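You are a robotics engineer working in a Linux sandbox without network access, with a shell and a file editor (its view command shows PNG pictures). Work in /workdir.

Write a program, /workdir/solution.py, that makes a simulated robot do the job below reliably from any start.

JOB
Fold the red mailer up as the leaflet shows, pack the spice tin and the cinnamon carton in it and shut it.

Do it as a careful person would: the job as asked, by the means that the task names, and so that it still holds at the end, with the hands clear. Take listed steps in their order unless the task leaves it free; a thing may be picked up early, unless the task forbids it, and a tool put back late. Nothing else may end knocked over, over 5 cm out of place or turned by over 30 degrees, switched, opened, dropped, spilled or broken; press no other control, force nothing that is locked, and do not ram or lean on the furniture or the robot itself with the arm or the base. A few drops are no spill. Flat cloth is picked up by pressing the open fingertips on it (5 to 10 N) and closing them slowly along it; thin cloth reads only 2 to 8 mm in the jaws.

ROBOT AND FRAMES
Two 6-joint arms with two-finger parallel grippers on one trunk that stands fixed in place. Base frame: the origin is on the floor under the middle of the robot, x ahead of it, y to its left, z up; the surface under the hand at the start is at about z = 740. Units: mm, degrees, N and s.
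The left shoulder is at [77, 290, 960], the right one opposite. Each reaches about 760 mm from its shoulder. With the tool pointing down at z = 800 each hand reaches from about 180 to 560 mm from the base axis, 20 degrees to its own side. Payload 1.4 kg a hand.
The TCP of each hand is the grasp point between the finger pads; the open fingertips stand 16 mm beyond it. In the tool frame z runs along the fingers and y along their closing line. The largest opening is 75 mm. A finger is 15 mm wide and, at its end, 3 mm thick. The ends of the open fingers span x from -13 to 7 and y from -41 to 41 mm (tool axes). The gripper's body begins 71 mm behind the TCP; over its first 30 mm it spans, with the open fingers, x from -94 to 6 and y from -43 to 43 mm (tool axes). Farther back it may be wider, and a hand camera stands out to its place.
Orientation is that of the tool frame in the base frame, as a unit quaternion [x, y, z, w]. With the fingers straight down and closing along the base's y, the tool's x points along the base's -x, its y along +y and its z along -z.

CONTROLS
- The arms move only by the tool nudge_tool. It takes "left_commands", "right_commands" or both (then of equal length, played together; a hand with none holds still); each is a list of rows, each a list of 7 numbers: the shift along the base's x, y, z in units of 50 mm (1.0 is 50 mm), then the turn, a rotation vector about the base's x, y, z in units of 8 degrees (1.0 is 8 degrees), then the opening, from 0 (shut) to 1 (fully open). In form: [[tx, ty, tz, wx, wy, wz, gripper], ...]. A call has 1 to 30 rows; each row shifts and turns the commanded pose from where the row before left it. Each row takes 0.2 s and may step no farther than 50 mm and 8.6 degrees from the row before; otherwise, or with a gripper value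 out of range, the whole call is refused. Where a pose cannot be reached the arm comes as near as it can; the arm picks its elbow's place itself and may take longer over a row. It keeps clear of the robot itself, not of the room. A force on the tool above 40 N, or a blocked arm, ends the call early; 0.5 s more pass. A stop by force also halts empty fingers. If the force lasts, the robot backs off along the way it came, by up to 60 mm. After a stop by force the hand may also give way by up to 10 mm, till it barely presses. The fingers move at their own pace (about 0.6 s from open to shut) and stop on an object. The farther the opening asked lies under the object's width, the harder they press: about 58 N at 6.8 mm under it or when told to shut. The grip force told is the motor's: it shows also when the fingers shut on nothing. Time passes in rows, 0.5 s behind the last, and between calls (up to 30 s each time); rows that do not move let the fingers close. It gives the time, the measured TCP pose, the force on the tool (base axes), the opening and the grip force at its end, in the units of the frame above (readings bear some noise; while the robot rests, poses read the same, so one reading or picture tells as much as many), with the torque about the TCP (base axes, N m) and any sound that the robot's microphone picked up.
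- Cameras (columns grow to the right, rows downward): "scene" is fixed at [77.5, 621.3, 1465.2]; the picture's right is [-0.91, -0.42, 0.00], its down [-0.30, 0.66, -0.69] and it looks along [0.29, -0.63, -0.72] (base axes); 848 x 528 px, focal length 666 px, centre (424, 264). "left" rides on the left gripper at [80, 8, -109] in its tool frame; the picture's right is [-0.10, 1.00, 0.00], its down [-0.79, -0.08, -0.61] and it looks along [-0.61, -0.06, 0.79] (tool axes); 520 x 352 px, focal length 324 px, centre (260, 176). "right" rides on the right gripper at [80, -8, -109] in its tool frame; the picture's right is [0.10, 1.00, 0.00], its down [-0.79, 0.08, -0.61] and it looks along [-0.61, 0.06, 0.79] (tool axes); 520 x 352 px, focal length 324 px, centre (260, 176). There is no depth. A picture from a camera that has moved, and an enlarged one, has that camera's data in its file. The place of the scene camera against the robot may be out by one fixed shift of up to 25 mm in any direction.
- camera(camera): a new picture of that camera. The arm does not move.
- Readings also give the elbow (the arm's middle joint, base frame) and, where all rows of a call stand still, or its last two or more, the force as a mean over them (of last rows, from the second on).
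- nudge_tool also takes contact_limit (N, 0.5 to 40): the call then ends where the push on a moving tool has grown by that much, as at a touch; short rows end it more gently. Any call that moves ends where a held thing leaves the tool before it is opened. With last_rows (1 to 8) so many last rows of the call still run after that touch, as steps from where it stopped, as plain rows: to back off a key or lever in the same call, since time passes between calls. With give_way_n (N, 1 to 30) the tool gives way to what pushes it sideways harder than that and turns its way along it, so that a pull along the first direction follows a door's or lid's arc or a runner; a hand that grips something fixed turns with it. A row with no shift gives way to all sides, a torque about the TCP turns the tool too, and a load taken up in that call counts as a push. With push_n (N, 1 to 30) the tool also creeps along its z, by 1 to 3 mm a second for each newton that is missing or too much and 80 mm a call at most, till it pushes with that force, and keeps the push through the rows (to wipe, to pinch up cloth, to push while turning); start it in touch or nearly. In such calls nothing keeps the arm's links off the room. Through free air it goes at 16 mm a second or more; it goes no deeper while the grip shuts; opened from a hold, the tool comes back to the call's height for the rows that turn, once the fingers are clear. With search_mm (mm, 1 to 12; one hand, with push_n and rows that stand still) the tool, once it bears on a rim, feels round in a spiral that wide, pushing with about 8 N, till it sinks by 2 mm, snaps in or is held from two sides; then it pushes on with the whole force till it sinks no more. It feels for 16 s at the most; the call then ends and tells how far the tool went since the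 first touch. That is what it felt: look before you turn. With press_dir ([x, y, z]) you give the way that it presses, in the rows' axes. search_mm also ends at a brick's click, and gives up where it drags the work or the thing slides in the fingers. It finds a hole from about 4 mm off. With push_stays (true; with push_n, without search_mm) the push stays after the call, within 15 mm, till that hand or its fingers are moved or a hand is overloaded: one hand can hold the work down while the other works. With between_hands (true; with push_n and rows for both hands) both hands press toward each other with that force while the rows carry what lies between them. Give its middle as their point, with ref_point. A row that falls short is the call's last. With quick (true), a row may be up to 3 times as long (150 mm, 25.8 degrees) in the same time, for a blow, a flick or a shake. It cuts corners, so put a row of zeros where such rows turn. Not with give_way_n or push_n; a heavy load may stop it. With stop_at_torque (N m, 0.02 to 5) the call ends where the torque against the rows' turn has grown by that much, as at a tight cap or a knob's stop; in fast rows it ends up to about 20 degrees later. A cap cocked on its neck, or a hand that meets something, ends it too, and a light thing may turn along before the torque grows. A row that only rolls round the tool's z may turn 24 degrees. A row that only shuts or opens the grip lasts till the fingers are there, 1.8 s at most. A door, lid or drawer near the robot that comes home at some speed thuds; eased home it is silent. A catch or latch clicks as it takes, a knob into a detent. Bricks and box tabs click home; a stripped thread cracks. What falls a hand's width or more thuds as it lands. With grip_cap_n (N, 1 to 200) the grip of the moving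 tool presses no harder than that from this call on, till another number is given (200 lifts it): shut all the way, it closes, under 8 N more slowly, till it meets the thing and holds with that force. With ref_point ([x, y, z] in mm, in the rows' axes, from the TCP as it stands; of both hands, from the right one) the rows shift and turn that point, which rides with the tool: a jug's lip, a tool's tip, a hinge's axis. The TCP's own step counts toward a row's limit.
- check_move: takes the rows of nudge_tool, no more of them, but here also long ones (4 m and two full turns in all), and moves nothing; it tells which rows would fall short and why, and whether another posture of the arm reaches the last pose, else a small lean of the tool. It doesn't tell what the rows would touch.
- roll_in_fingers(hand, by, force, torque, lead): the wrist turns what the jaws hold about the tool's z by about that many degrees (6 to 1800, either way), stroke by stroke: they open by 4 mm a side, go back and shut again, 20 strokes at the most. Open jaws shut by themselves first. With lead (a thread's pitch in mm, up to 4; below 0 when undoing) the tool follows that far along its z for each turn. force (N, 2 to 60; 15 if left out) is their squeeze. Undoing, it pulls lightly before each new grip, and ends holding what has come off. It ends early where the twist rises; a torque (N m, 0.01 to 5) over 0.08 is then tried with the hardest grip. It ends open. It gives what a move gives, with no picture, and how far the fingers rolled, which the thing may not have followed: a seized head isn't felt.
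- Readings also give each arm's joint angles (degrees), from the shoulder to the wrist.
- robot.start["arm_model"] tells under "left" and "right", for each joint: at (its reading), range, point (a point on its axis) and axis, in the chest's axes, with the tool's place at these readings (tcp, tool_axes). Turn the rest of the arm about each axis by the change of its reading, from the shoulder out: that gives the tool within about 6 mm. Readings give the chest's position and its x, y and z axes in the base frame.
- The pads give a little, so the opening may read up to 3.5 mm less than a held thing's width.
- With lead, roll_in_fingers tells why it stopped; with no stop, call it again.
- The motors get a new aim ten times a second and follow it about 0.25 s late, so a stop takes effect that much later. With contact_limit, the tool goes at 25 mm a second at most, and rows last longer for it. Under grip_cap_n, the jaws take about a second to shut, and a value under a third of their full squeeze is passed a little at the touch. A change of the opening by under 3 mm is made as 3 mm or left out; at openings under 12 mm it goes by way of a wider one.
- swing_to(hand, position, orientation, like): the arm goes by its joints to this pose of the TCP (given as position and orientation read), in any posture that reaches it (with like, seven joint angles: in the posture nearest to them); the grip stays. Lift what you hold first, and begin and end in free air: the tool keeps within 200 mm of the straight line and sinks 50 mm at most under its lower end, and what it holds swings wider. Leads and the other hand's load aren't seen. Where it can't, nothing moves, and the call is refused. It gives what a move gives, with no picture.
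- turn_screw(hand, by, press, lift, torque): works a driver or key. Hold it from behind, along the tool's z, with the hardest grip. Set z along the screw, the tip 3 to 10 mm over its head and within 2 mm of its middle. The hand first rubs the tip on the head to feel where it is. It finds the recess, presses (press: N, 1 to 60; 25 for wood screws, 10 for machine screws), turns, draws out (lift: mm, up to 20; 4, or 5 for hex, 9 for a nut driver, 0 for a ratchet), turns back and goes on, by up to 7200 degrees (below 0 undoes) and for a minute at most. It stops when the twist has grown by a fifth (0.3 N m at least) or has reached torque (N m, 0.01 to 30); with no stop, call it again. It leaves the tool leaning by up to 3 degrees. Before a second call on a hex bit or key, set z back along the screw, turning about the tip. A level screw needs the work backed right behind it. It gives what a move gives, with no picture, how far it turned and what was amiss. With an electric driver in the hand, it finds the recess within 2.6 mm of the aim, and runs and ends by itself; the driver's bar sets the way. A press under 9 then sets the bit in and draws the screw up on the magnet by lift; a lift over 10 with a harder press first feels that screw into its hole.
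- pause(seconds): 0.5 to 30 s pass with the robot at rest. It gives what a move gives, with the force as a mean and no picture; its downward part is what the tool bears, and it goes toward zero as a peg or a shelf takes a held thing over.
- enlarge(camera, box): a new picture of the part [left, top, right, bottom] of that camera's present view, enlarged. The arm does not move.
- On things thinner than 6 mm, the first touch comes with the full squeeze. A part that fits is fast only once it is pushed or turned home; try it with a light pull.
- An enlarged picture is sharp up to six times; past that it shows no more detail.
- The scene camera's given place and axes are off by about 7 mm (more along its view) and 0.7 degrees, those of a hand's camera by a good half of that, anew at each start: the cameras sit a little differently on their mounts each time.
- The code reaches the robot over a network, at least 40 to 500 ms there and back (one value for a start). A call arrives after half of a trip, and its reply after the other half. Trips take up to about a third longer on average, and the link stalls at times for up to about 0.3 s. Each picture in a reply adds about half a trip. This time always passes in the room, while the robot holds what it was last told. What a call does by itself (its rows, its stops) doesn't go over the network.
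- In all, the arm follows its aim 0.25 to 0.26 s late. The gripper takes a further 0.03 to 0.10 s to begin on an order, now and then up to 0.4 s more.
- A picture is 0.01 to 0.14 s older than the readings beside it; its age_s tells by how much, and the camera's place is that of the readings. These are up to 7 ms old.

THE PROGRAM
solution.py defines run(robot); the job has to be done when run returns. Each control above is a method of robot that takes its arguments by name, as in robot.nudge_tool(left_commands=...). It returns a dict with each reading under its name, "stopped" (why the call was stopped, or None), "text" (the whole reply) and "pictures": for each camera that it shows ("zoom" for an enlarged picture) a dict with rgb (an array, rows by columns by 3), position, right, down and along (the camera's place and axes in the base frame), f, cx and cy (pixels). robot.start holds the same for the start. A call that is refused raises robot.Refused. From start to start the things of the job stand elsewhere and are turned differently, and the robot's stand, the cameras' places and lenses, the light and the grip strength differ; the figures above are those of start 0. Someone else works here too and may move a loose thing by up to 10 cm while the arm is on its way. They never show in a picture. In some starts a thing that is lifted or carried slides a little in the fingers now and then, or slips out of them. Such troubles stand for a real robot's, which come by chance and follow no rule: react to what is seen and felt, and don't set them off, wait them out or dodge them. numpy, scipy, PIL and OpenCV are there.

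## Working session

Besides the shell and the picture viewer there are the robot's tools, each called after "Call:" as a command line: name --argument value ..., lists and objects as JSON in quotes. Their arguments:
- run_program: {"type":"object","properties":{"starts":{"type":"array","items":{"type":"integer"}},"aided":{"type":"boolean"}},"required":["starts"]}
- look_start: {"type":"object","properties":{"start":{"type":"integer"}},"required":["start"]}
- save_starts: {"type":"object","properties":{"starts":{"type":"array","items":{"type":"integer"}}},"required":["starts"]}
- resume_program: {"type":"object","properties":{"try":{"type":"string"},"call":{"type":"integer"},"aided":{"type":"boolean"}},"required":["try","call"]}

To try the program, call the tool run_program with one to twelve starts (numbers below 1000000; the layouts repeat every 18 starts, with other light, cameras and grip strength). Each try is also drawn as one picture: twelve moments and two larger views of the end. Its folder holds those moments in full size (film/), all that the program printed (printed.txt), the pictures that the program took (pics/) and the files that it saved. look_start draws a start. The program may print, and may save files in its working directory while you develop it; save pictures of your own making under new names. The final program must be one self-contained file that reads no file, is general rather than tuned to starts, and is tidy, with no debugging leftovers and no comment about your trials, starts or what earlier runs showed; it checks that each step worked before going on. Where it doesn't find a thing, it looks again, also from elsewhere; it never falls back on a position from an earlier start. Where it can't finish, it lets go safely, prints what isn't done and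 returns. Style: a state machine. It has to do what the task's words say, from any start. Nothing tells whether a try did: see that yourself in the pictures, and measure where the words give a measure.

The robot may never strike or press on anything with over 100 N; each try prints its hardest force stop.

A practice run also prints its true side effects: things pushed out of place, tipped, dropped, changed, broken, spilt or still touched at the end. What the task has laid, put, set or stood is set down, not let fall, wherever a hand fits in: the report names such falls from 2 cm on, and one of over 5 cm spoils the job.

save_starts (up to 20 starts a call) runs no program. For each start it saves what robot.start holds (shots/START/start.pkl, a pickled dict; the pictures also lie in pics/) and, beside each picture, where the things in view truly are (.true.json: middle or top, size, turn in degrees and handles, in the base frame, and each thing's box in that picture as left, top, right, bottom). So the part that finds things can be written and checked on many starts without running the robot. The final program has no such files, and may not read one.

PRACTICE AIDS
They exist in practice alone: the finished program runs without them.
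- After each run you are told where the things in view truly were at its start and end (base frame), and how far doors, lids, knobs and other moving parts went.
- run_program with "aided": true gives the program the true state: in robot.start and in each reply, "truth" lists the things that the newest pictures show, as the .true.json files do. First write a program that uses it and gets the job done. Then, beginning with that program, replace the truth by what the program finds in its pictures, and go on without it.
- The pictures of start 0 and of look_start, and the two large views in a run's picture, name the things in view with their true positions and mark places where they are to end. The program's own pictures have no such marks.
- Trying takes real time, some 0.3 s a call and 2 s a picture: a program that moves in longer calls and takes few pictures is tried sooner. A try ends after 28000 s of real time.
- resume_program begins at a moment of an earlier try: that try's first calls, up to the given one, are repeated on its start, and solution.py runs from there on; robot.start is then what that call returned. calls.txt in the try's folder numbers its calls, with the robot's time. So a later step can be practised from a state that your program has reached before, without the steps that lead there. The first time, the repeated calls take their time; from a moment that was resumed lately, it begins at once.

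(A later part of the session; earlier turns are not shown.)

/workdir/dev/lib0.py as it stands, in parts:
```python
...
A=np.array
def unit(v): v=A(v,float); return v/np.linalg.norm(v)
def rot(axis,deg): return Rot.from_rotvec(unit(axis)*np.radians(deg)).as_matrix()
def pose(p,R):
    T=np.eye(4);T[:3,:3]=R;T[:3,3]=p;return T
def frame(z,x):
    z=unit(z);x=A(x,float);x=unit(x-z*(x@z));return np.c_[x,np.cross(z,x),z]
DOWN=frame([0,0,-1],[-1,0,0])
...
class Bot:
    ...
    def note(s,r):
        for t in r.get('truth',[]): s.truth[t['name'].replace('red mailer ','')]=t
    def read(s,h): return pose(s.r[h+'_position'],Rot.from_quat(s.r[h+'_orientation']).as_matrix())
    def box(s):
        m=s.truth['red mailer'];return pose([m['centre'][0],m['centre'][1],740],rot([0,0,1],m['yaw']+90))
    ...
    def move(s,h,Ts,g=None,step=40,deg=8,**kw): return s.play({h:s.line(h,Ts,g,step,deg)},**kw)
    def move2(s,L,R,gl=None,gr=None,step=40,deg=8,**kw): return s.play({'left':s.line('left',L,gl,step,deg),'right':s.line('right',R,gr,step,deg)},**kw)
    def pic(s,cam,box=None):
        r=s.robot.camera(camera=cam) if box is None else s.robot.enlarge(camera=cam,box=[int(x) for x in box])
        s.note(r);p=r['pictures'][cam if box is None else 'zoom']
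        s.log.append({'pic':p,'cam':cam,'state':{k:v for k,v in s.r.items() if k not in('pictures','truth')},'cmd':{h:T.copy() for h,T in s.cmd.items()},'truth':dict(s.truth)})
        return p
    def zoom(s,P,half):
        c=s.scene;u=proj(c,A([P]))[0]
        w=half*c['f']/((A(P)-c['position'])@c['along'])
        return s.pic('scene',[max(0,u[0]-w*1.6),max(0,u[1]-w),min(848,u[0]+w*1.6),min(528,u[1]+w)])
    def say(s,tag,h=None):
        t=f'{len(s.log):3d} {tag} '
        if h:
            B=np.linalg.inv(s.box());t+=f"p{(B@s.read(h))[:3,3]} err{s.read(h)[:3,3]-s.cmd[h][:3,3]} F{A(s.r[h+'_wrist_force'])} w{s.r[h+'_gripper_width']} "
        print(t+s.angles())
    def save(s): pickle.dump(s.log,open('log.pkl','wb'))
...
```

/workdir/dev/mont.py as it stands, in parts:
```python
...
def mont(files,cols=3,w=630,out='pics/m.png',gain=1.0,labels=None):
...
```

View /workdir/pics/m.png

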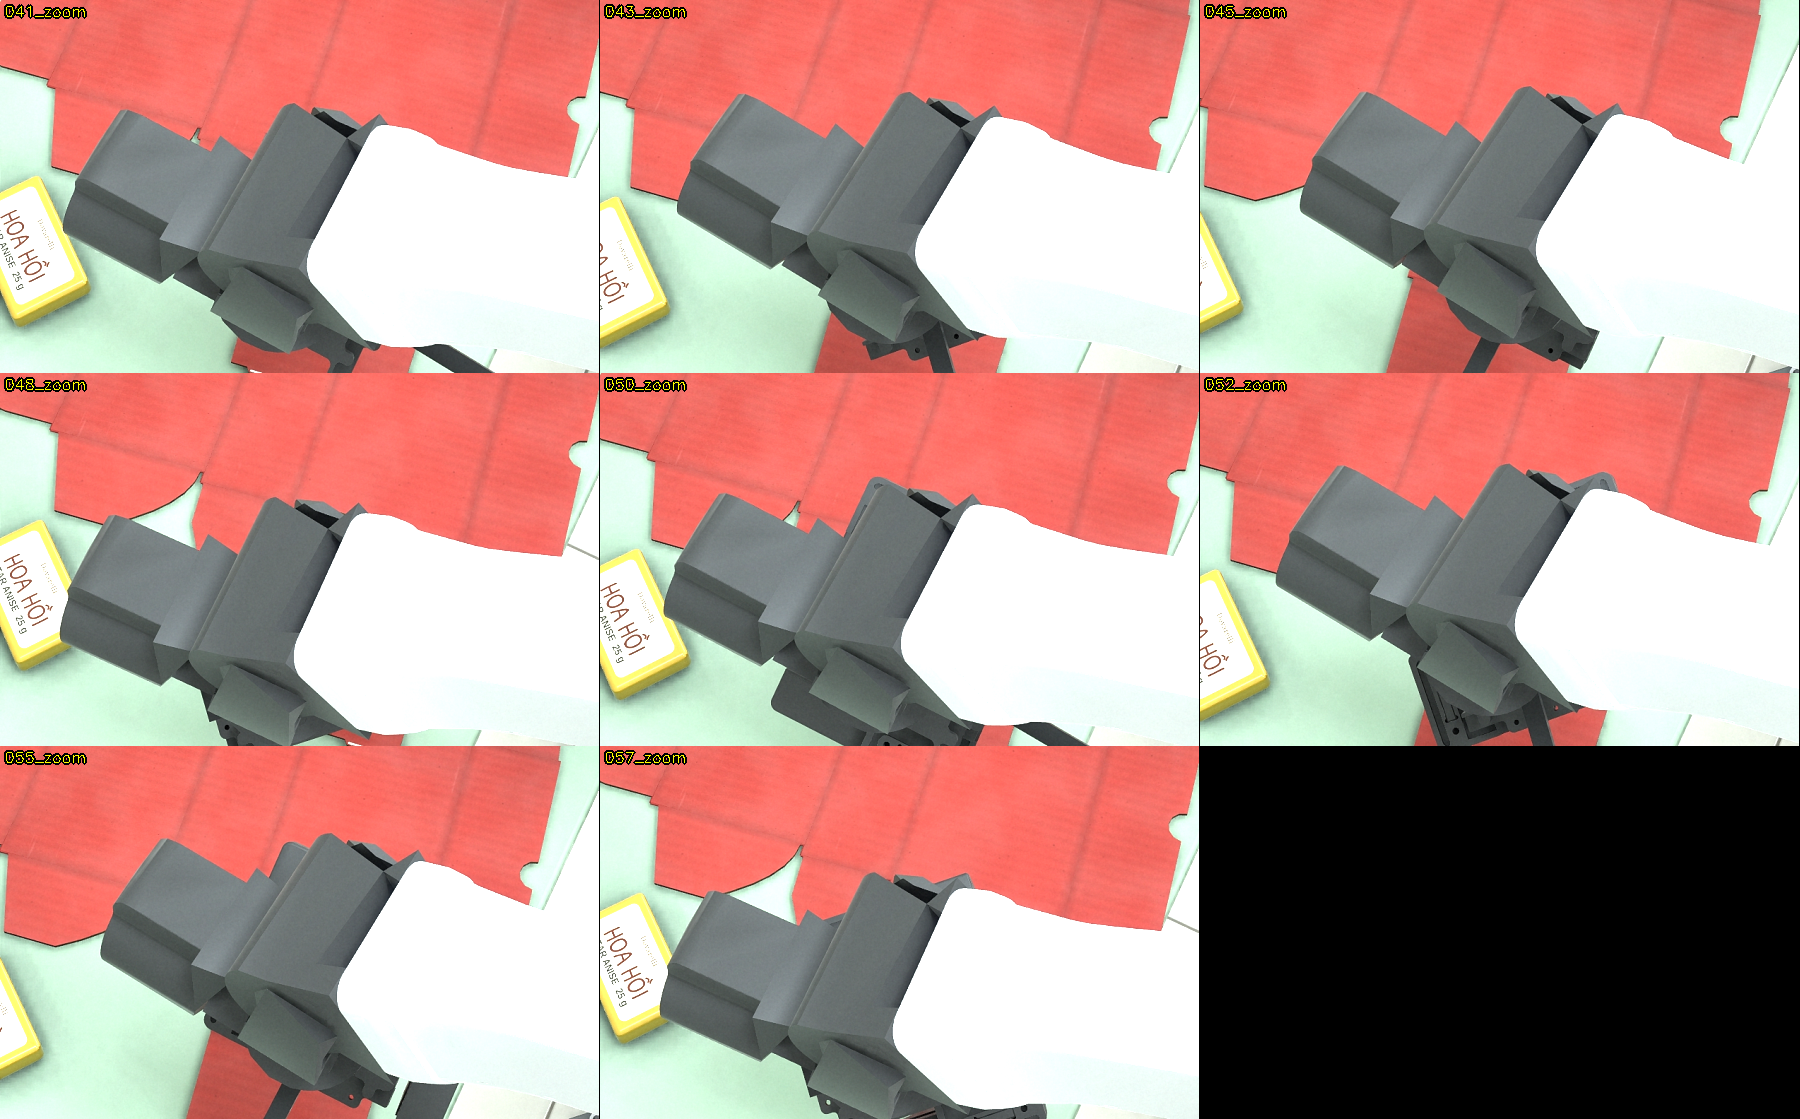

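View /workdir/pics/rect.png

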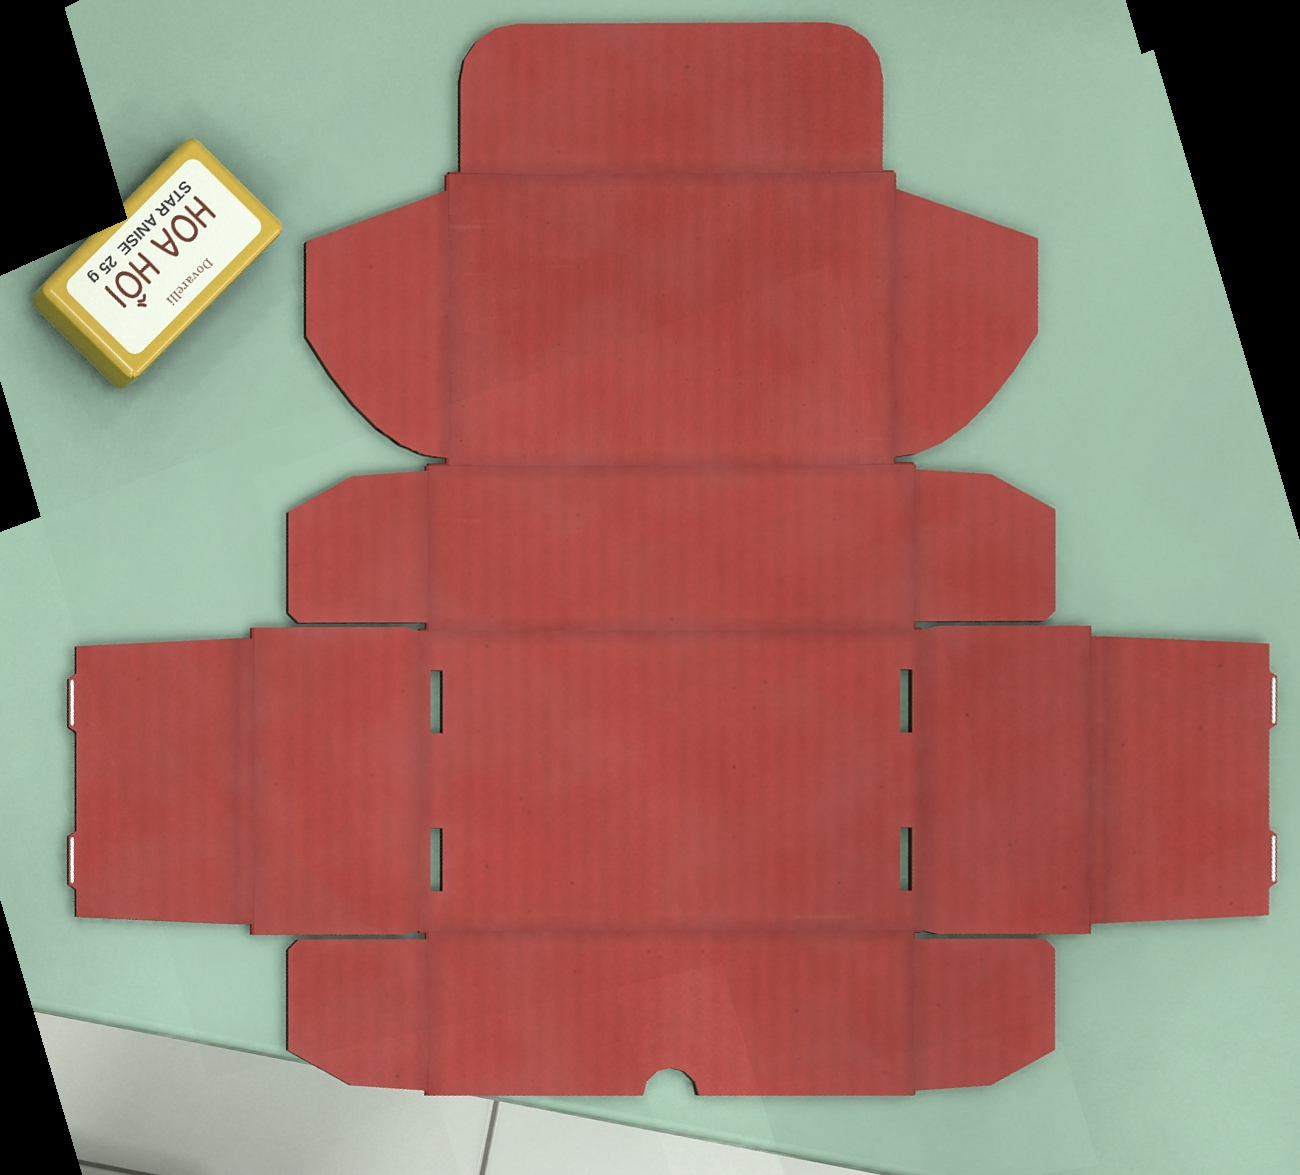

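```bash
cd /workdir; cat > dev/geo0.py <<'EOF'
HALF=[(296.5,0),(296.5,59),(294.7,68.2),(289.5,76),(281.7,81.2),(272.5,83),(238.5,83),(238.5,87.8),(231.3,87.8),(211.8,143.3),(174.5,143.3),(160,134.5),(148.7,124.8),(138.5,114.5),(131,105),(127.5,96),(124,95.5),(121.3,95.5),(119.3,125.5),(106,150.2),(65.3,150.2),(62,146.7),(60.2,147),(60.2,164),(56,164),(52.7,233.3),(43,233.3),(41,236.3),(21,236.3),(19,233.3),(-19,233.3),(-21,236.3),(-41,236.3),(-43,233.3),(-52.7,233.3),(-56,164),(-60.2,164),(-60.2,147),(-62,146.7),(-65.3,150.2),(-106,150.2),(-119.3,125.5),(-121.3,95.5),(-124,95.5),(-124,10),(-117,7),(-114,0)]
OUT=A(HALF+[(u,-v) for u,v in HALF[-2:0:-1]])
def outline_pts(step=3):
    P=[];N=[]
    for a,b in zip(OUT,np.roll(OUT,-1,0)):
        L=np.linalg.norm(b-a);n=int(L/step)
        if L<6: continue
        t=(b-a)/L
        for k in range(n): P.append(a+(b-a)*(k+.5)/n);N.append([t[1],-t[0]])
    return A(P),A(N)
def redness(rgb):
    f=cv2.GaussianBlur(rgb.astype(np.float32),(0,0),0.7)
    return (f[...,0]-f[...,1])/(f[...,0]+f[...,1]+10)
def camT(c): return pose(c['position'],np.c_[c['right'],c['down'],c['along']])
def projT(T,c,P):
    d=(P-T[:3,3])@T[:3,:3]
    return np.stack([c['cx']+c['f']*d[...,0]/d[...,2],c['cy']+c['f']*d[...,1]/d[...,2]],-1)
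def samp(im,q): 
    q=(q-0.5).astype(np.float32)
    return cv2.remap(im,q[...,0].reshape(-1,1) if q.ndim==2 else q[...,0],q[...,1].reshape(-1,1) if q.ndim==2 else q[...,1],cv2.INTER_LINEAR,borderMode=cv2.BORDER_CONSTANT,borderValue=float('nan')).reshape(q.shape[:-1])
def twist(x): return pose(x[:3],Rot.from_rotvec(x[3:]).as_matrix())
def fit_cam(c,B,T0=None):
    from scipy.optimize import least_squares
    P2,N2=outline_pts();rgb=c['rgb'].astype(np.float32)
    rd=rgb[...,0]-rgb[...,1];rn=redness(c['rgb']);val=rgb.max(2)
    P=(np.c_[P2,np.full(len(P2),2.0),np.ones(len(P2))]@B.T)[:,:3];N=np.c_[N2,np.zeros(len(P2))]@B[:3,:3].T
    T=camT(c) if T0 is None else T0
    for rng in(45,35,25,15,8,5,4,4):
        q=projT(T,c,P);t=projT(T,c,P+np.cross([0,0,1],N))-q;t/=np.linalg.norm(t,axis=1)[:,None]
        n=np.c_[t[:,1],-t[:,0]];n*=np.sign(((projT(T,c,P+N)-q)*n).sum(1))[:,None]
        s=np.arange(-rng-4,rng+4.01,0.5);Q=q[:,None]+s[None,:,None]*n[:,None]
        r=samp(rn,Q);v=samp(val,Q);d=samp(rd,Q)
        ok=(r[:,:-14]>0.2)&(r[:,14:]<0.0)&(v[:,14:]>110)
        g=np.where(ok,np.nan_to_num(d[:,5:-9]-d[:,9:-5]),0)*np.exp(-(s[7:-7]/rng)**2)
        k=g.argmax(1);good=g.max(1)>10
        tg=Q[np.arange(len(P)),k+7][good];nn=n[good];PP=P[good]
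        def res(x): return np.r_[((projT(T@twist(x),c,PP)-tg)*nn).sum(1),x[:3]*0.02]
        o=least_squares(res,np.zeros(6),loss='cauchy',f_scale=max(0.5,rng/6),x_scale=[1,1,1,.003,.003,.003])
        T=T@twist(o.x)
    return T,good.sum(),np.median(abs(o.fun[:-3])),tg
EOF
cat > dev/a1.py <<'EOF'
exec(open('dev/lib0.py').read());exec(open('dev/geo0.py').read())
import sys;sys.path.insert(0,'dev');from mont import mont
L=pickle.load(open('runs/004_start4/log.pkl','rb'))
B=pose([432.3,30.8,740],rot([0,0,1],10.8))
ims=[]
for x in L:
    if 'pic' in x and x['cam']!='scene':
        c=x['pic'];h=x['cam'];T,n,e,tg=fit_cam(c,B)
        st=x['state'];Tr=pose(st[h+'_position'],Rot.from_quat(st[h+'_orientation']).as_matrix())
        M=np.linalg.inv(Tr)@camT(c);Tt=T@np.linalg.inv(M)
        print(h,n,round(e,2),'dp',Tt[:3,3]-Tr[:3,3],'dr',Rot.from_matrix(Tt[:3,:3]@Tr[:3,:3].T).as_rotvec(degrees=True),A(st[h+'_joint angles']))
        im=cv2.resize(c['rgb'][...,::-1],None,fx=2,fy=2)
        O=(np.c_[OUT,np.full(len(OUT),2),np.ones(len(OUT))]@B.T)[:,:3]
        cv2.polylines(im,[(projT(camT(c),c,O)*2).astype(np.int32)],1,(255,0,0),1);cv2.polylines(im,[(projT(T,c,O)*2).astype(np.int32)],1,(0,255,255),2)
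        ims.append(im)
mont(ims,4,460)
EOF
python3 dev/a1.py
```

```text
left 449 0.04 dp [-3.  -1.1  1. ] dr [-1.1 -0.9 -0.3] [29.8 19.3  0.  81.3 79.  89.6 29.5]
left 364 0.03 dp [-2.8 -2.4  0.5] dr [-1.  -1.  -0.5] [29.7 35.7  0.  60.1 88.  87.9 29.6]
left 348 0.01 dp [-3.7 -0.1  0.4] dr [-0.7 -1.  -0.2] [29.9 20.4  0.  96.  58.6 89.7  0.6]
left 288 0.01 dp [-3.4  2.3  0.5] dr [-0.4 -1.9 -0.4] [ 11.1   5.6   0.  122.   41.7  57.1 -45.1]
left 322 0.05 dp [-4.4 -1.6  0.2] dr [-0.7 -0.5 -0.3] [ 44.1  23.1   0.  101.3  40.  103.7  42.3]
left 475 0.02 dp [-3.9 -2.1  1.1] dr [-0.9 -0.8 -0.6] [ 30.8   2.5   0.  100.1  73.4  92.9  30.7]
right 394 0.02 dp [-3.1 -3.4 -0.9] dr [0.8 0.1 0.6] [30.1 19.4  0.  81.8 78.3 89.8 29.9]
right 324 0.03 dp [-2.6 -2.1 -1.2] dr [ 0.8 -0.1  0.7] [29.8 36.1  0.  60.4 87.  88.3 29.6]
right 434 0.03 dp [-2.1 -5.  -1.9] dr [ 0.7 -0.   0.6] [30.  20.6  0.  96.1 58.1 89.8  0.1]
right 438 0.02 dp [-0.2 -2.8 -3.2] dr [ 0.7 -0.9  0.7] [ 10.9   5.8   0.  121.9  41.7  56.9 -44.7]
right 305 0.04 dp [-4.3 -4.3 -2.6] dr [0.1 0.3 0.7] [ 44.4  23.7   0.  100.4  40.5 104.   42.1]
right 384 0.02 dp [-4.3 -2.1  0.4] dr [0.5 0.2 0.8] [31.4  2.8  0.  99.7 73.2 93.5 31.4]
```

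View /workdir/pics/m.png

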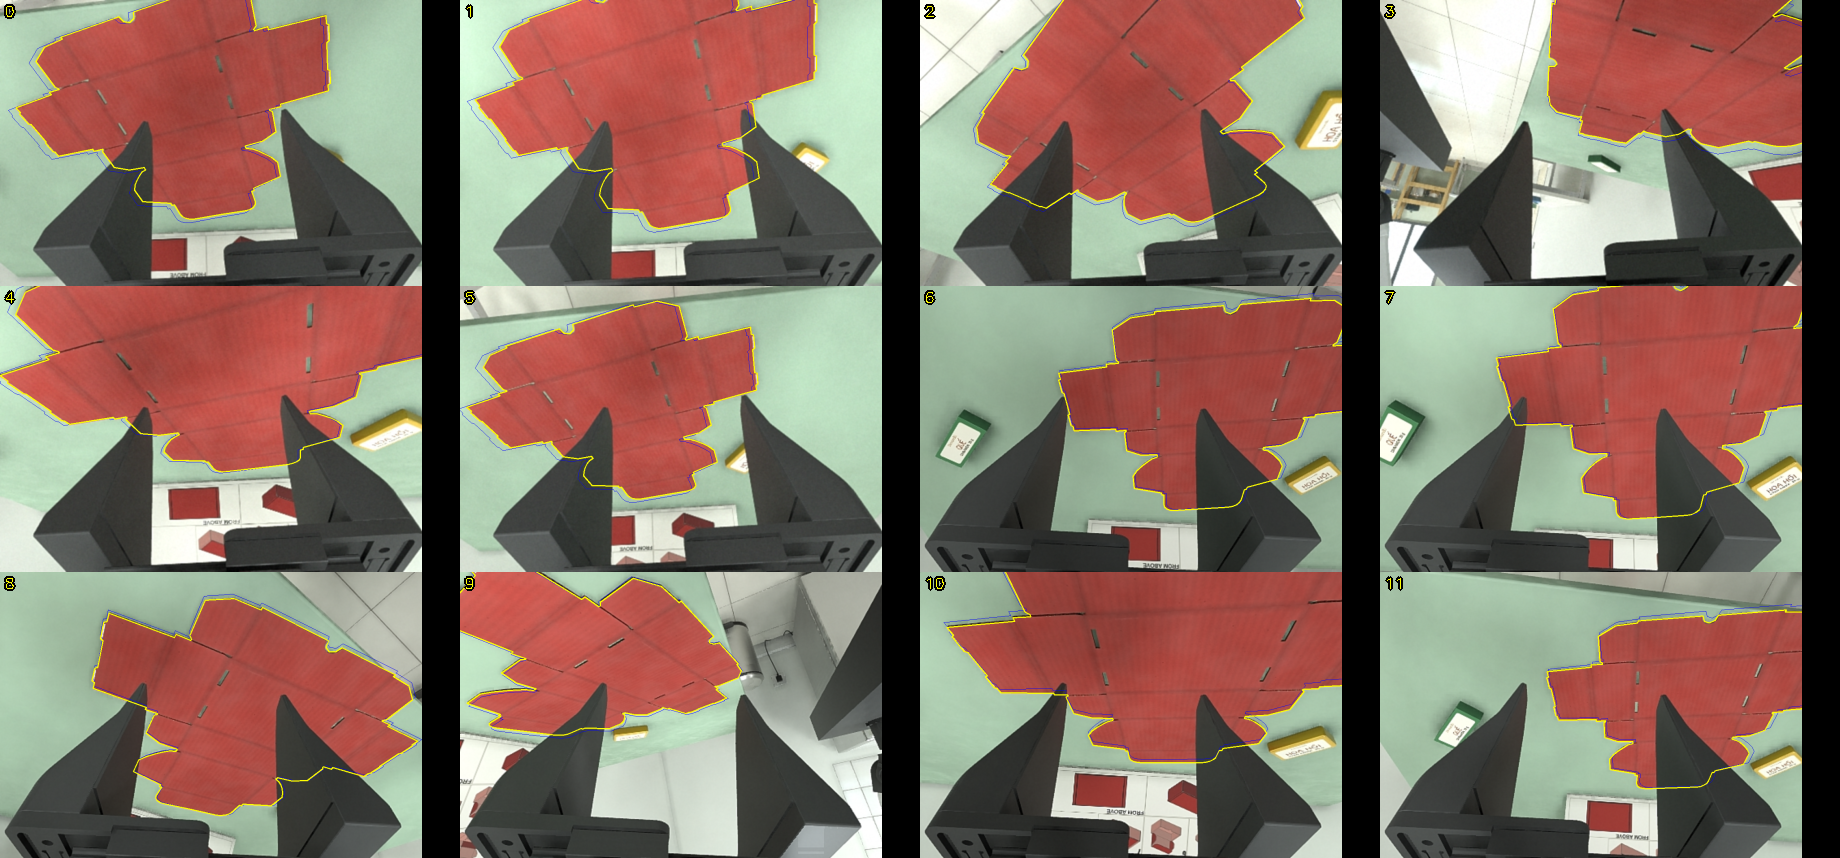

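```bash
cd /workdir; cat >> dev/lib0.py <<'EOF'
QLO=A([-148,-88,2,-88,2,-118.]);QHI=A([173,118,175,88,178,118.])
def ik(h,T):
    m=A([1,1 if h=='left' else -1,1.]);p,x,z=T[:3,3]*m,T[:3,0]*m,T[:3,2]*m
    W=p-166.5*z-44*x-[60,300,960];psi=np.arctan2(W[1],W[0])
    e=A([np.cos(psi),np.sin(psi),0]);a=A([-e[1],e[0],0]);d=unit(z-(z@a)*a)
    phi=np.arctan2(d@e,d[2])%(2*np.pi);n=-np.cos(phi)*e+np.sin(phi)*A([0,0,1])
    r,hh=(W-73.9*d)@e-20,(W-73.9*d)[2];D=np.hypot(r,hh)
    c=(D*D-264**2-252.24**2)/(2*264*252.24);el=np.arccos(np.clip(c,-1,1))
    q2=np.arctan2(r,hh)-np.arctan2(252.24*np.sin(el),264+252.24*np.cos(el));q4=el+np.radians(13.76)
    q7=np.arctan2(np.cross(-n,x)@-z,-n@x)
    q=np.degrees([-psi,q2,q4,phi-q2-q4,np.arcsin(z@a)+np.pi/2,q7])
    return q,min((q-QLO).min(),(QHI-q).min(),(505-D)/2)
def _play(s,paths,**kw):
    for h,p in paths.items():
        for T,g in p:
            q,m=ik(h,T)
            if m<0: raise RuntimeError(f'unreachable {h} {T[:3,3]} {q} {m}')
    return s.play0(paths,**kw)
Bot.play0=Bot.play;Bot.play=_play
def settle(s,h,T,n=2,g=None,**kw):
    s.move(h,T,g=g,**kw)
    for _ in range(n):
        e=T[:3,3]-s.read(h)[:3,3]
        if np.linalg.norm(e)<1.5: break
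        C=s.cmd[h].copy();C[:3,3]+=0.8*e;s.move(h,C)
Bot.settle=settle
def tipT(B,p,R,tip): 
    return B@pose(A(p,float)-R@A(tip,float),R)
EOF
cat > dev/e2.py <<'EOF'
def run(robot):
  b=Bot(robot);b.scene=robot.start['pictures']['scene'];B=b.box()
  try:
    print(ik('left',b.read('left')),b.r['left_joint angles'],ik('right',b.read('right')))
    # right holds floor
    Rr=rot([1,0,0],20)@DOWN
    Rl=rot([1,0,0],-30)@DOWN
    tr=[0,0,16];tl=[-3,39,16]
    b.move2(tipT(B,[0,250,60],Rl,tl),tipT(B,[-10,-20,60],Rr,tr),gl=1,gr=0)
    b.pic('left');b.pic('right')
    for z in(20,10,5,0,-5,-10,-15):
        b.move('right',tipT(B,[-10,-20,z],Rr,tr),step=15);b.say(f'hold {z}','right')
    for z in(20,10,5,0,-5,-8):
        b.move('left',tipT(B,[0,250,z],Rl,tl),step=15);b.say(f'down {z}','left')
    b.pic('left')
    for v in(240,235,230,225,222):
        b.move('left',tipT(B,[0,v,-5],Rl,tl),step=15);b.say(f'in {v}','left')
    b.pic('left')
    for v,z in((222,3),(222,10),(221,17),(219,25),(215,35),(205,40)):
        b.move('left',tipT(B,[0,v,z],Rl,tl),step=5);b.say(f'up {v} {z}','left')
    b.pic('left');b.zoom((B@[0,150,20,1])[:3],150)
  finally: b.save()
EOF
cat dev/lib0.py dev/e2.py > solution.py
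```

```text
(no output)
```

Call:
run_program --starts '[4]' --aided true

```text
start 4: the program ran to its end; ended at 26 s after 31 calls; force stops 0; side effects: parcel is still touched; picture: runs/005_start4/film.png
truly, at the start (base frame, mm): red mailer middle [432.0, 31.0, 741.0], turned -79.0 degrees; spice tin middle [591.0, 270.0, 750.0], turned 146.0 degrees; red mailer inside top [436.0, 32.0, 743.0], turned -79.0 degrees; cinnamon carton middle [561.0, -371.0, 750.0], turned 145.0 degrees; red mailer left inner wall middle [394.0, 229.0, 741.0], turned to 0.0 degrees (shut 90.0, open 0.0); red mailer left wall top middle [401.0, 195.0, 741.0], turned to 0.0 degrees (shut 90.0, open 0.0); red mailer left outer wall middle [407.0, 159.0, 741.0], turned to -0.0 degrees (shut 90.0, open 0.0); red mailer right inner wall middle [471.0, -168.0, 741.0], turned to 0.0 degrees (shut 90.0, open 0.0); red mailer left front ear middle [321.0, 133.0, 741.0], turned to -0.0 degrees (shut 90.0, open 0.0)
truly, at the end (base frame, mm): red mailer middle [432.0, 31.0, 741.0], turned -79.0 degrees; spice tin middle [591.0, 270.0, 750.0], turned 146.0 degrees; red mailer inside top [436.0, 31.0, 743.0], turned -79.0 degrees; cinnamon carton middle [561.0, -371.0, 750.0], turned 145.0 degrees; red mailer left inner wall middle [394.0, 229.0, 743.0], turned to 0.2 degrees (shut 90.0, open 0.0); red mailer left wall top middle [401.0, 195.0, 742.0], turned to 0.3 degrees (shut 90.0, open 0.0); red mailer left outer wall middle [407.0, 159.0, 742.0], turned to 0.7 degrees (shut 90.0, open 0.0); red mailer front wall middle [343.0, 13.0, 742.0], turned to 0.0 degrees (shut 90.0, open 0.0); red mailer back wall middle [522.0, 48.0, 741.0], turned to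 0.0 degrees (shut 90.0, open 0.0); red mailer right outer wall middle [457.0, -98.0, 742.0], turned to 0.0 degrees (shut 90.0, open 0.0); red mailer left front ear middle [321.0, 133.0, 742.0], turned to 0.0 degrees (shut 90.0, open 0.0); red mailer right front ear middle [367.0, -105.0, 742.0], turned to 0.0 degrees (shut 90.0, open 0.0); red mailer left back ear middle [498.0, 167.0, 741.0], turned to 0.0 degrees (shut 90.0, open 0.0); red mailer right back ear middle [544.0, -71.0, 741.0], turned to 0.0 degrees (shut 90.0, open 0.0); red mailer right wall top middle [464.0, -133.0, 742.0], turned to -0.0 degrees (shut 90.0, open 0.0); red mailer right inner wall middle [471.0, -168.0, 742.0], turned to -0.0 degrees (shut 90.0, open 0.0)
truly, parts that move: red mailer left inner wall turns from 90 (shut) to 0 (open) degrees: 0 at the start, 0 to 0.2 on the way, 0.2 at the end; red mailer left wall top turns from 90 (shut) to 0 (open) degrees: 0 at the start, -0.1 to 0.3 on the way, 0.3 at the end; red mailer left outer wall turns from 90 (shut) to 0 (open) degrees: -0 at the start, -0 to 1.3 on the way, 0.7 at the end; red mailer right inner wall turns from 90 (shut) to 0 (open) degrees: 0 at the start, 0 to 0 on the way, -0 at the end; red mailer left front ear turns from 90 (shut) to 0 (open) degrees: -0 at the start, -0 to -0 on the way, 0 at the end; red mailer front wall turns from 90 (shut) to 0 (open) degrees: 0 at the start, 0 to 0 on the way, 0 at the end; red mailer right outer wall turns from 90 (shut) to 0 (open) degrees: -0 at the start, -0 to -0 on the way, 0 at the end; red mailer back wall turns from 90 (shut) to 0 (open) degrees: -0 at the start, -0 to -0 on the way, 0 at the end
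7 0.4 6.1] F[0.5 0.9 1.8] w0.0 box [432.0, 31.0, 741.0] -79.0 t0 
  6 hold 5 p[ -4.6 -25.6  27.5] err[5.4 0.9 7.5] F[0.7 0.2 1.6] w0.0 box [432.0, 31.0, 741.0] -79.0 t0 
  7 hold 0 p[ -4.8 -25.4  21.8] err[5.1 1.  6.8] F[0.9 0.4 1.3] w0.0 box [432.0, 31.0, 741.0] -79.0 t0 
  8 hold -5 p[ -5.2 -25.5  18.7] err[4.8 0.9 8.7] F[0.6 0.5 1.5] w0.0 box [432.0, 31.0, 741.0] -79.0 t0 
  9 hold -10 p[ -5.2 -25.6  18.2] err[ 4.8  0.8 13.2] F[-0.2  0.8  4.1] w0.0 box [432.0, 31.0, 741.0] -79.0 t0 
 10 hold -15 p[ -5.6 -25.1  17.7] err[ 4.3  1.2 17.7] F[-4.8 -2.5  5. ] w0.0 box [432.0, 31.0, 741.0] -79.0 t0 
 11 down 20 p[ -0.5 225.4  58.1] err[2.2 1.7 4.7] F[0.3 0.5 1.8] w75.0 box [432.0, 31.0, 741.0] -79.0 t0 
 12 down 10 p[ -1.4 225.4  47.2] err[1.3 1.5 3.8] F[-2.1 -0.8  1.2] w75.0 box [432.0, 31.0, 741.0] -79.0 t0 
 13 down 5 p[ -1.2 225.9  41.8] err[1.4 2.  3.4] F[-2.1  0.2  1.4] w75.0 box [432.0, 31.0, 741.0] -79.0 t0 
 14 down 0 p[ -0.9 225.7  37. ] err[1.7 1.9 3.6] F[0.3 0.2 1.8] w75.0 box [432.0, 31.0, 741.0] -79.0 t0 
 15 down -5 p[ -0.5 226.4  32.3] err[2.  2.6 3.9] F[-2.9 -0.9  3.5] w75.0 box [432.0, 31.0, 741.0] -79.0 t0 
 16 down -8 p[ -0.7 226.1  32.2] err[1.9 2.3 6.8] F[-2.1 -0.7  3.9] w74.9 box [432.0, 31.0, 741.0] -79.0 t0 
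 18 in 240 p[ -0.3 224.1  32.2] err[ 0.8 10.2  3.8] F[1.1 5.5 3.5] w75.0 box [432.0, 31.0, 741.0] -79.0 t0 
 19 in 235 p[ -0.1 223.2  31.6] err[ 0.2 14.3  3.2] F[-0.7  6.2  4.3] w75.0 box [432.0, 31.0, 741.0] -79.0 t0 
 20 in 230 p[  0.1 222.5  31.2] err[-0.4 18.5  2.8] F[-1.   6.2  6.9] w75.0 box [432.0, 31.0, 741.0] -79.0 t0 
 21 in 225 p[  0.2 205.4  31.9] err[2.  6.7 3.5] F[-1.2  0.8  2.3] w75.0 box [432.0, 31.0, 741.0] -79.0 t0 
 22 in 222 p[  0.4 205.1  31.8] err[1.7 9.4 3.4] F[-1.4  2.3  3.7] w75.0 box [432.0, 31.0, 741.0] -79.0 t0 
 24 up 222 3 p[  0.4 205.1  32.1] err[ 1.7  9.4 -4.3] F[1.8 2.5 0.5] w75.0 box [432.0, 31.0, 741.0] -79.0 t0 
 25 up 222 10 p[  0.3 205.   35.6] err[ 1.6  9.3 -7.8] F[ 3.3  2.8 -2.5] w75.0 box [432.0, 31.0, 741.0] -79.0 t0 LOW=1
 26 up 221 17 p[ -4.7 200.   44.3] err[-2.6  4.3 -6.1] F[ 0.9  0.4 -1.3] w75.0 box [432.0, 31.0, 741.0] -79.0 t0 LOW=1
 27 up 219 25 p[ -5.5 198.2  52.3] err[-3.4  4.4 -6.1] F[ 2.   1.2 -2.1] w75.0 box [432.0, 31.0, 741.0] -79.0 t0 LOW=1
 28 up 215 35 p[ -5.8 193.6  61.9] err[-3.5  3.7 -6.5] F[ 0.2  0.3 -2. ] w75.0 box [432.0, 31.0, 741.0] -79.0 t0 LOW=1
 29 up 205 40 p[ -4.6 183.3  67.2] err[-2.4  3.7 -6.2] F[-3.2 -0.5  0. ] w75.0 box [432.0, 31.0, 741.0] -79.0 t0 LOW=1
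```

```bash
cd /workdir; python3 dev/mont.py last '' : 3 520
```

```text
runs/005_start4 6
```

View /workdir/pics/m.png

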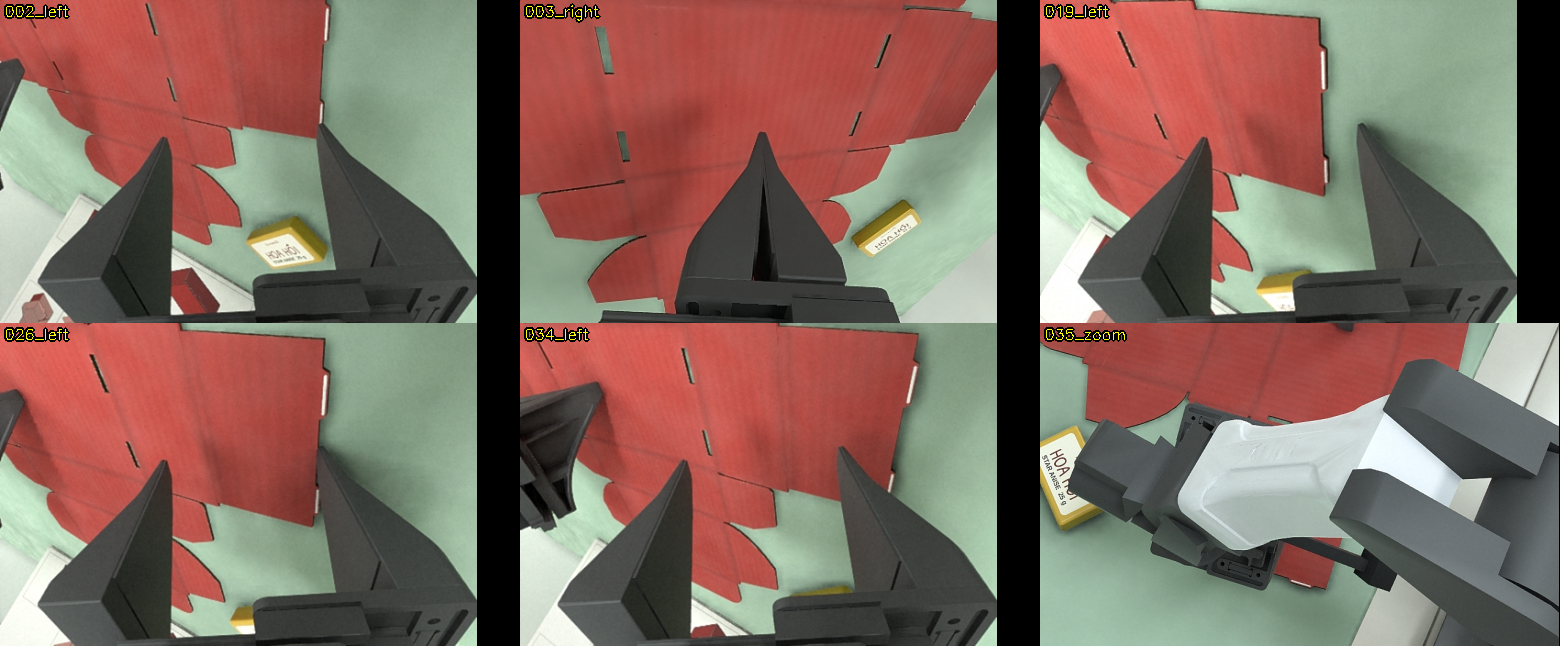

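```bash
cd /workdir; sed -i "s/F{A(s.r\[h+'_wrist_force'\])} w{s.r\[h+'_gripper_width'\]} /F{A(s.r[h+'_wrist_force'])} w{s.r[h+'_gripper_width']:.0f} /; s/f\"box {m\['centre'\]} {m\['yaw'\]} t{m\['tilt'\]} \"/f\"[{m['centre'][0]:.0f} {m['centre'][1]:.0f} {m['centre'][2]:.0f} {m['yaw']:.0f} t{m['tilt']}] \"/" dev/lib0.py; cat > dev/e2.py <<'EOF'
def run(robot):
  b=Bot(robot);b.scene=robot.start['pictures']['scene'];B=b.box()
  try:
    Rr=rot([1,0,0],20)@DOWN
    Rl=rot([1,0,0],-35)@DOWN
    tr=[0,0,16];tl=[-3,39,16]
    b.move2(tipT(B,[0,250,60],Rl,tl),tipT(B,[-10,-20,60],Rr,tr),gl=1,gr=0)
    b.pic('left');b.pic('right')
    b.move2(tipT(B,[0,242,-5],Rl,tl),tipT(B,[-10,-20,-35],Rr,tr),step=15);b.say(f'hold','right');b.say('down','left')
    for v in(225,210):
        b.move('left',tipT(B,[0,v,-3],Rl,tl),step=15);b.say(f'in {v}','left')
    for v,z in((210,5),(210,10),(210,15),(208,22),(206,30),(202,40),(195,50),(180,60),(160,70),(130,70),(100,70),(80,60)):
        b.move('left',tipT(B,[0,v,z],Rl,tl),step=5);b.say(f'up {v} {z}','left')
        if z in(15,50): b.pic('left')
    b.pic('left')
    b.move('left',tipT(B,[0,200,150],Rl,tl),step=25);b.say('off','left')
    b.r=robot.pause(seconds=5);b.note(b.r);b.say('wait')
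    b.pic('left')
  finally: b.save()
EOF
cat dev/lib0.py dev/e2.py > solution.py
```

```text
(no output)
```

Call:
run_program --starts '[4]' --aided true

```text
start 4: the program ran to its end; ended at 31 s after 24 calls; force stops 0; side effects: parcel is still touched; picture: runs/006_start4/film.png
truly, at the start (base frame, mm): red mailer middle [432.0, 31.0, 741.0], turned -79.0 degrees; spice tin middle [591.0, 270.0, 750.0], turned 146.0 degrees; red mailer inside top [436.0, 32.0, 743.0], turned -79.0 degrees; cinnamon carton middle [561.0, -371.0, 750.0], turned 145.0 degrees; red mailer left inner wall middle [394.0, 229.0, 741.0], turned to 0.0 degrees (shut 90.0, open 0.0); red mailer left wall top middle [401.0, 195.0, 741.0], turned to 0.0 degrees (shut 90.0, open 0.0); red mailer left outer wall middle [407.0, 159.0, 741.0], turned to -0.0 degrees (shut 90.0, open 0.0); red mailer right inner wall middle [471.0, -168.0, 741.0], turned to 0.0 degrees (shut 90.0, open 0.0); red mailer left front ear middle [321.0, 133.0, 741.0], turned to -0.0 degrees (shut 90.0, open 0.0)
truly, at the end (base frame, mm): red mailer middle [432.0, 31.0, 741.0], turned -79.0 degrees; spice tin middle [591.0, 270.0, 750.0], turned 146.0 degrees; red mailer inside top [436.0, 32.0, 743.0], turned -79.0 degrees; cinnamon carton middle [561.0, -371.0, 750.0], turned 145.0 degrees; red mailer front wall middle [343.0, 14.0, 742.0], turned to 0.1 degrees (shut 90.0, open 0.0); red mailer back wall middle [522.0, 48.0, 741.0], turned to 0.0 degrees (shut 90.0, open 0.0); red mailer right outer wall middle [457.0, -98.0, 742.0], turned to 0.0 degrees (shut 90.0, open 0.0); red mailer right front ear middle [367.0, -105.0, 742.0], turned to 0.0 degrees (shut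 90.0, open 0.0); red mailer right back ear middle [544.0, -71.0, 741.0], turned to 0.0 degrees (shut 90.0, open 0.0); red mailer right wall top middle [464.0, -133.0, 742.0], turned to -0.0 degrees (shut 90.0, open 0.0); red mailer left outer wall middle [407.0, 160.0, 742.0], turned to 0.5 degrees (shut 90.0, open 0.0); red mailer left front ear middle [321.0, 133.0, 742.0], turned to 0.0 degrees (shut 90.0, open 0.0); red mailer right inner wall middle [471.0, -167.0, 742.0], turned to -0.0 degrees (shut 90.0, open 0.0); red mailer left back ear middle [498.0, 167.0, 742.0], turned to 0.0 degrees (shut 90.0, open 0.0); red mailer left wall top middle [401.0, 195.0, 742.0], turned to 0.5 degrees (shut 90.0, open 0.0); red mailer left inner wall middle [394.0, 230.0, 743.0], turned to 0.4 degrees (shut 90.0, open 0.0)
truly, parts that move: red mailer left inner wall turns from 90 (shut) to 0 (open) degrees: 0 at the start, 0 to 0.4 on the way, 0.4 at the end; red mailer left wall top turns from 90 (shut) to 0 (open) degrees: 0 at the start, 0 to 0.5 on the way, 0.5 at the end; red mailer left outer wall turns from 90 (shut) to 0 (open) degrees: -0 at the start, -0 to 0.5 on the way, 0.5 at the end; red mailer right inner wall turns from 90 (shut) to 0 (open) degrees: 0 at the start, 0 to 0 on the way, -0 at the end; red mailer left front ear turns from 90 (shut) to 0 (open) degrees: -0 at the start, -0 to -0 on the way, 0 at the end; red mailer front wall turns from 90 (shut) to 0 (open) degrees: 0 at the start, 0 to 0.1 on the way, 0.1 at the end; red mailer right outer wall turns from 90 (shut) to 0 (open) degrees: -0 at the start, -0 to -0 on the way, 0 at the end; red mailer back wall turns from 90 (shut) to 0 (open) degrees: -0 at the start, -0 to -0 on the way,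 0 at the end
  4 hold p[ -4.6 -25.   16.2] err[ 5.3  1.5 36.2] F[-6.  -6.  12.9] w0 [432 31 741 -79 t0] 
  4 down p[ -0.3 220.7  34.8] err[2.4 2.  4.3] F[0.2 1.2 2.1] w75 [432 31 741 -79 t0] 
  5 in 225 p[  0.5 208.2  34.3] err[2.3 6.6 1.8] F[0.3 3.3 2.8] w75 [432 31 741 -79 t0] 
  6 in 210 p[  1.3 206.1  33.5] err[ 0.6 19.4  1. ] F[-0.9  8.4  6.8] w75 [432 31 741 -79 t0] 
  7 up 210 5 p[  1.2 206.   33.7] err[ 0.6 19.3 -6.8] F[1.8 7.7 0.2] w75 [432 31 741 -79 t0] 
  8 up 210 10 p[  0.5 205.5  34.2] err[ -0.   18.6 -11.3] F[ 4.   5.9 -3.1] w75 [432 31 741 -79 t0] 
  9 up 210 15 p[ -4.4 192.5  42.7] err[-2.3  4.9 -7.8] F[ 0.8  0.2 -2.2] w75 [432 31 741 -79 t0] 
 11 up 208 22 p[ -5.2 188.2  51.5] err[-2.7  2.5 -6. ] F[-0.9  1.3 -1.5] w75 [432 31 741 -79 t0] 
 12 up 206 30 p[ -5.7 186.9  59.5] err[-3.4  3.1 -6. ] F[ 0.7 -0.4 -1.7] w75 [432 31 741 -79 t0] 
 13 up 202 40 p[ -6.7 182.9  68.6] err[-4.4  2.9 -6.9] F[ 0.2 -0.4 -2.6] w75 [432 31 741 -79 t0] 
 14 up 195 50 p[ -6.  175.5  78.8] err[-3.6  2.6 -6.7] F[ 0.   0.6 -1.7] w75 [432 31 741 -79 t0] 
 16 up 180 60 p[ -6.4 160.2  89.2] err[-3.9  2.2 -6.3] F[-0.7  0.5 -1.6] w75 [432 31 741 -79 t0] 
 17 up 160 70 p[ -7.1 138.4 100. ] err[-4.3  0.4 -5.5] F[ 0.2 -0.2 -1.7] w75 [432 31 741 -79 t0] 
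 18 up 130 70 p[ -5.9 108.9 106.2] err[-3.2  1.1  0.7] F[-2.   0.1 -1. ] w75 [432 31 741 -79 t0] 
 19 up 100 70 p[ -5.8  78.7 108.4] err[-3.   0.9  2.9] F[-2.6  1.8  1.6] w75 [432 31 741 -79 t0] 
 20 up 80 60 p[-4.8 59.8 97.5] err[-2.2  2.2  2. ] F[-2.9  1.4  1.4] w75 [432 31 741 -79 t0] 
 22 off p[ -4.8 176.8 180. ] err[-1.6 -0.8 -5.5] F[ 1.  -0.7 -1. ] w75 [432 31 741 -79 t0] 
 22 wait [432 31 741 -79 t0]
```

```bash
cd /workdir; python3 dev/mont.py last '' 2: 4 420
```

```text
runs/006_start4 4
```

View /workdir/pics/m.png

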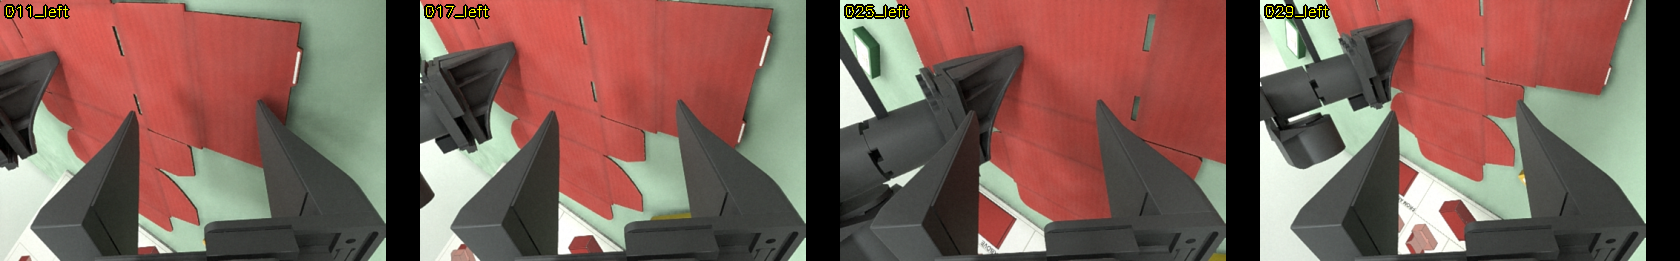

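```bash
cd /workdir; cat >> dev/lib0.py <<'EOF'
def hzoom(s,h,P,half):
    M=pose([80,8 if h=='left' else -8,-109],np.c_[unit([-.1 if h=='left' else .1,1,0]),unit([-.79,-.08 if h=='left' else .08,-.61]),unit([-.61,-.06 if h=='left' else .06,.79])])
    T=s.read(h)@M;d=(A(P)-T[:3,3])@T[:3,:3];u=A([260,176])+324*d[:2]/d[2];w=half*324/d[2]
    return s.pic(h,[max(0,u[0]-w*1.48),max(0,u[1]-w),min(520,u[0]+w*1.48),min(352,u[1]+w)])
Bot.hzoom=hzoom
EOF
cat > dev/e3.py <<'EOF'
def run(robot):
  b=Bot(robot);b.scene=robot.start['pictures']['scene'];B=b.box()
  try:
    P=A([400,60,860.])
    b.move2(pose(P,rot([1,0,0],-15)@DOWN),pose([400,-130,840],frame([0,1,-1.1],[0,-1,-1])),gl=1,gr=1)
    for az,g in((0,1),(0,0),(-45,0),(-90,0),(-90,1),(60,1)):
        R=rot([1,0,0],-15)@rot([0,0,1],az)@DOWN
        b.move('left',pose(P+R@[44,0,0],R),g=g);b.move('left',b.cmd['left'])
        T=b.read('left')
        b.hzoom('right',(T@[-20,0,-40,1])[:3],95)
        b.hzoom('right',(T@[0,-37*g,5,1])[:3],28)
    Rr=rot([1,0,0],20)@DOWN
    tr=[0,0,16]
    b.move2(pose([400,250,880],DOWN),tipT(B,[-10,-20,60],Rr,tr),gl=1,gr=0)
    b.pic('left');b.pic('right')
    b.move('right',tipT(B,[-10,-20,-35],Rr,tr),step=15)
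    for tilt,push in((0,10),(0,22),(12,12),(12,22),(-12,18),(55,12),(55,22),(65,22)):
        Rl=rot([1,0,0],-tilt)@DOWN;tl=[-3,37.5,16] if tilt>=0 else [-3,-41,16]
        print('tilt',tilt,push)
        try:
            b.move('left',tipT(B,[0,245,40],Rl,tl))
        except RuntimeError as e: print(e);continue
        b.move('left',[tipT(B,[0,245,-8],Rl,tl),tipT(B,[0,232-push,-3],Rl,tl)],step=10);b.say(f'in','left')
        b.move('left',tipT(B,[0,232-push,12],Rl,tl),step=3);b.say(f'up','left')
        b.move('left',tipT(B,[0,232-push,25],Rl,tl),step=3);b.say(f'up','left')
        if b.truth['left outer wall']['now']>3:
            b.pic('left');b.move('left',tipT(B,[0,260,50],Rl,tl),step=15);b.say(f'off','left')
  finally: b.save()
EOF
cat dev/lib0.py dev/e3.py > solution.py
```

```text
(no output)
```

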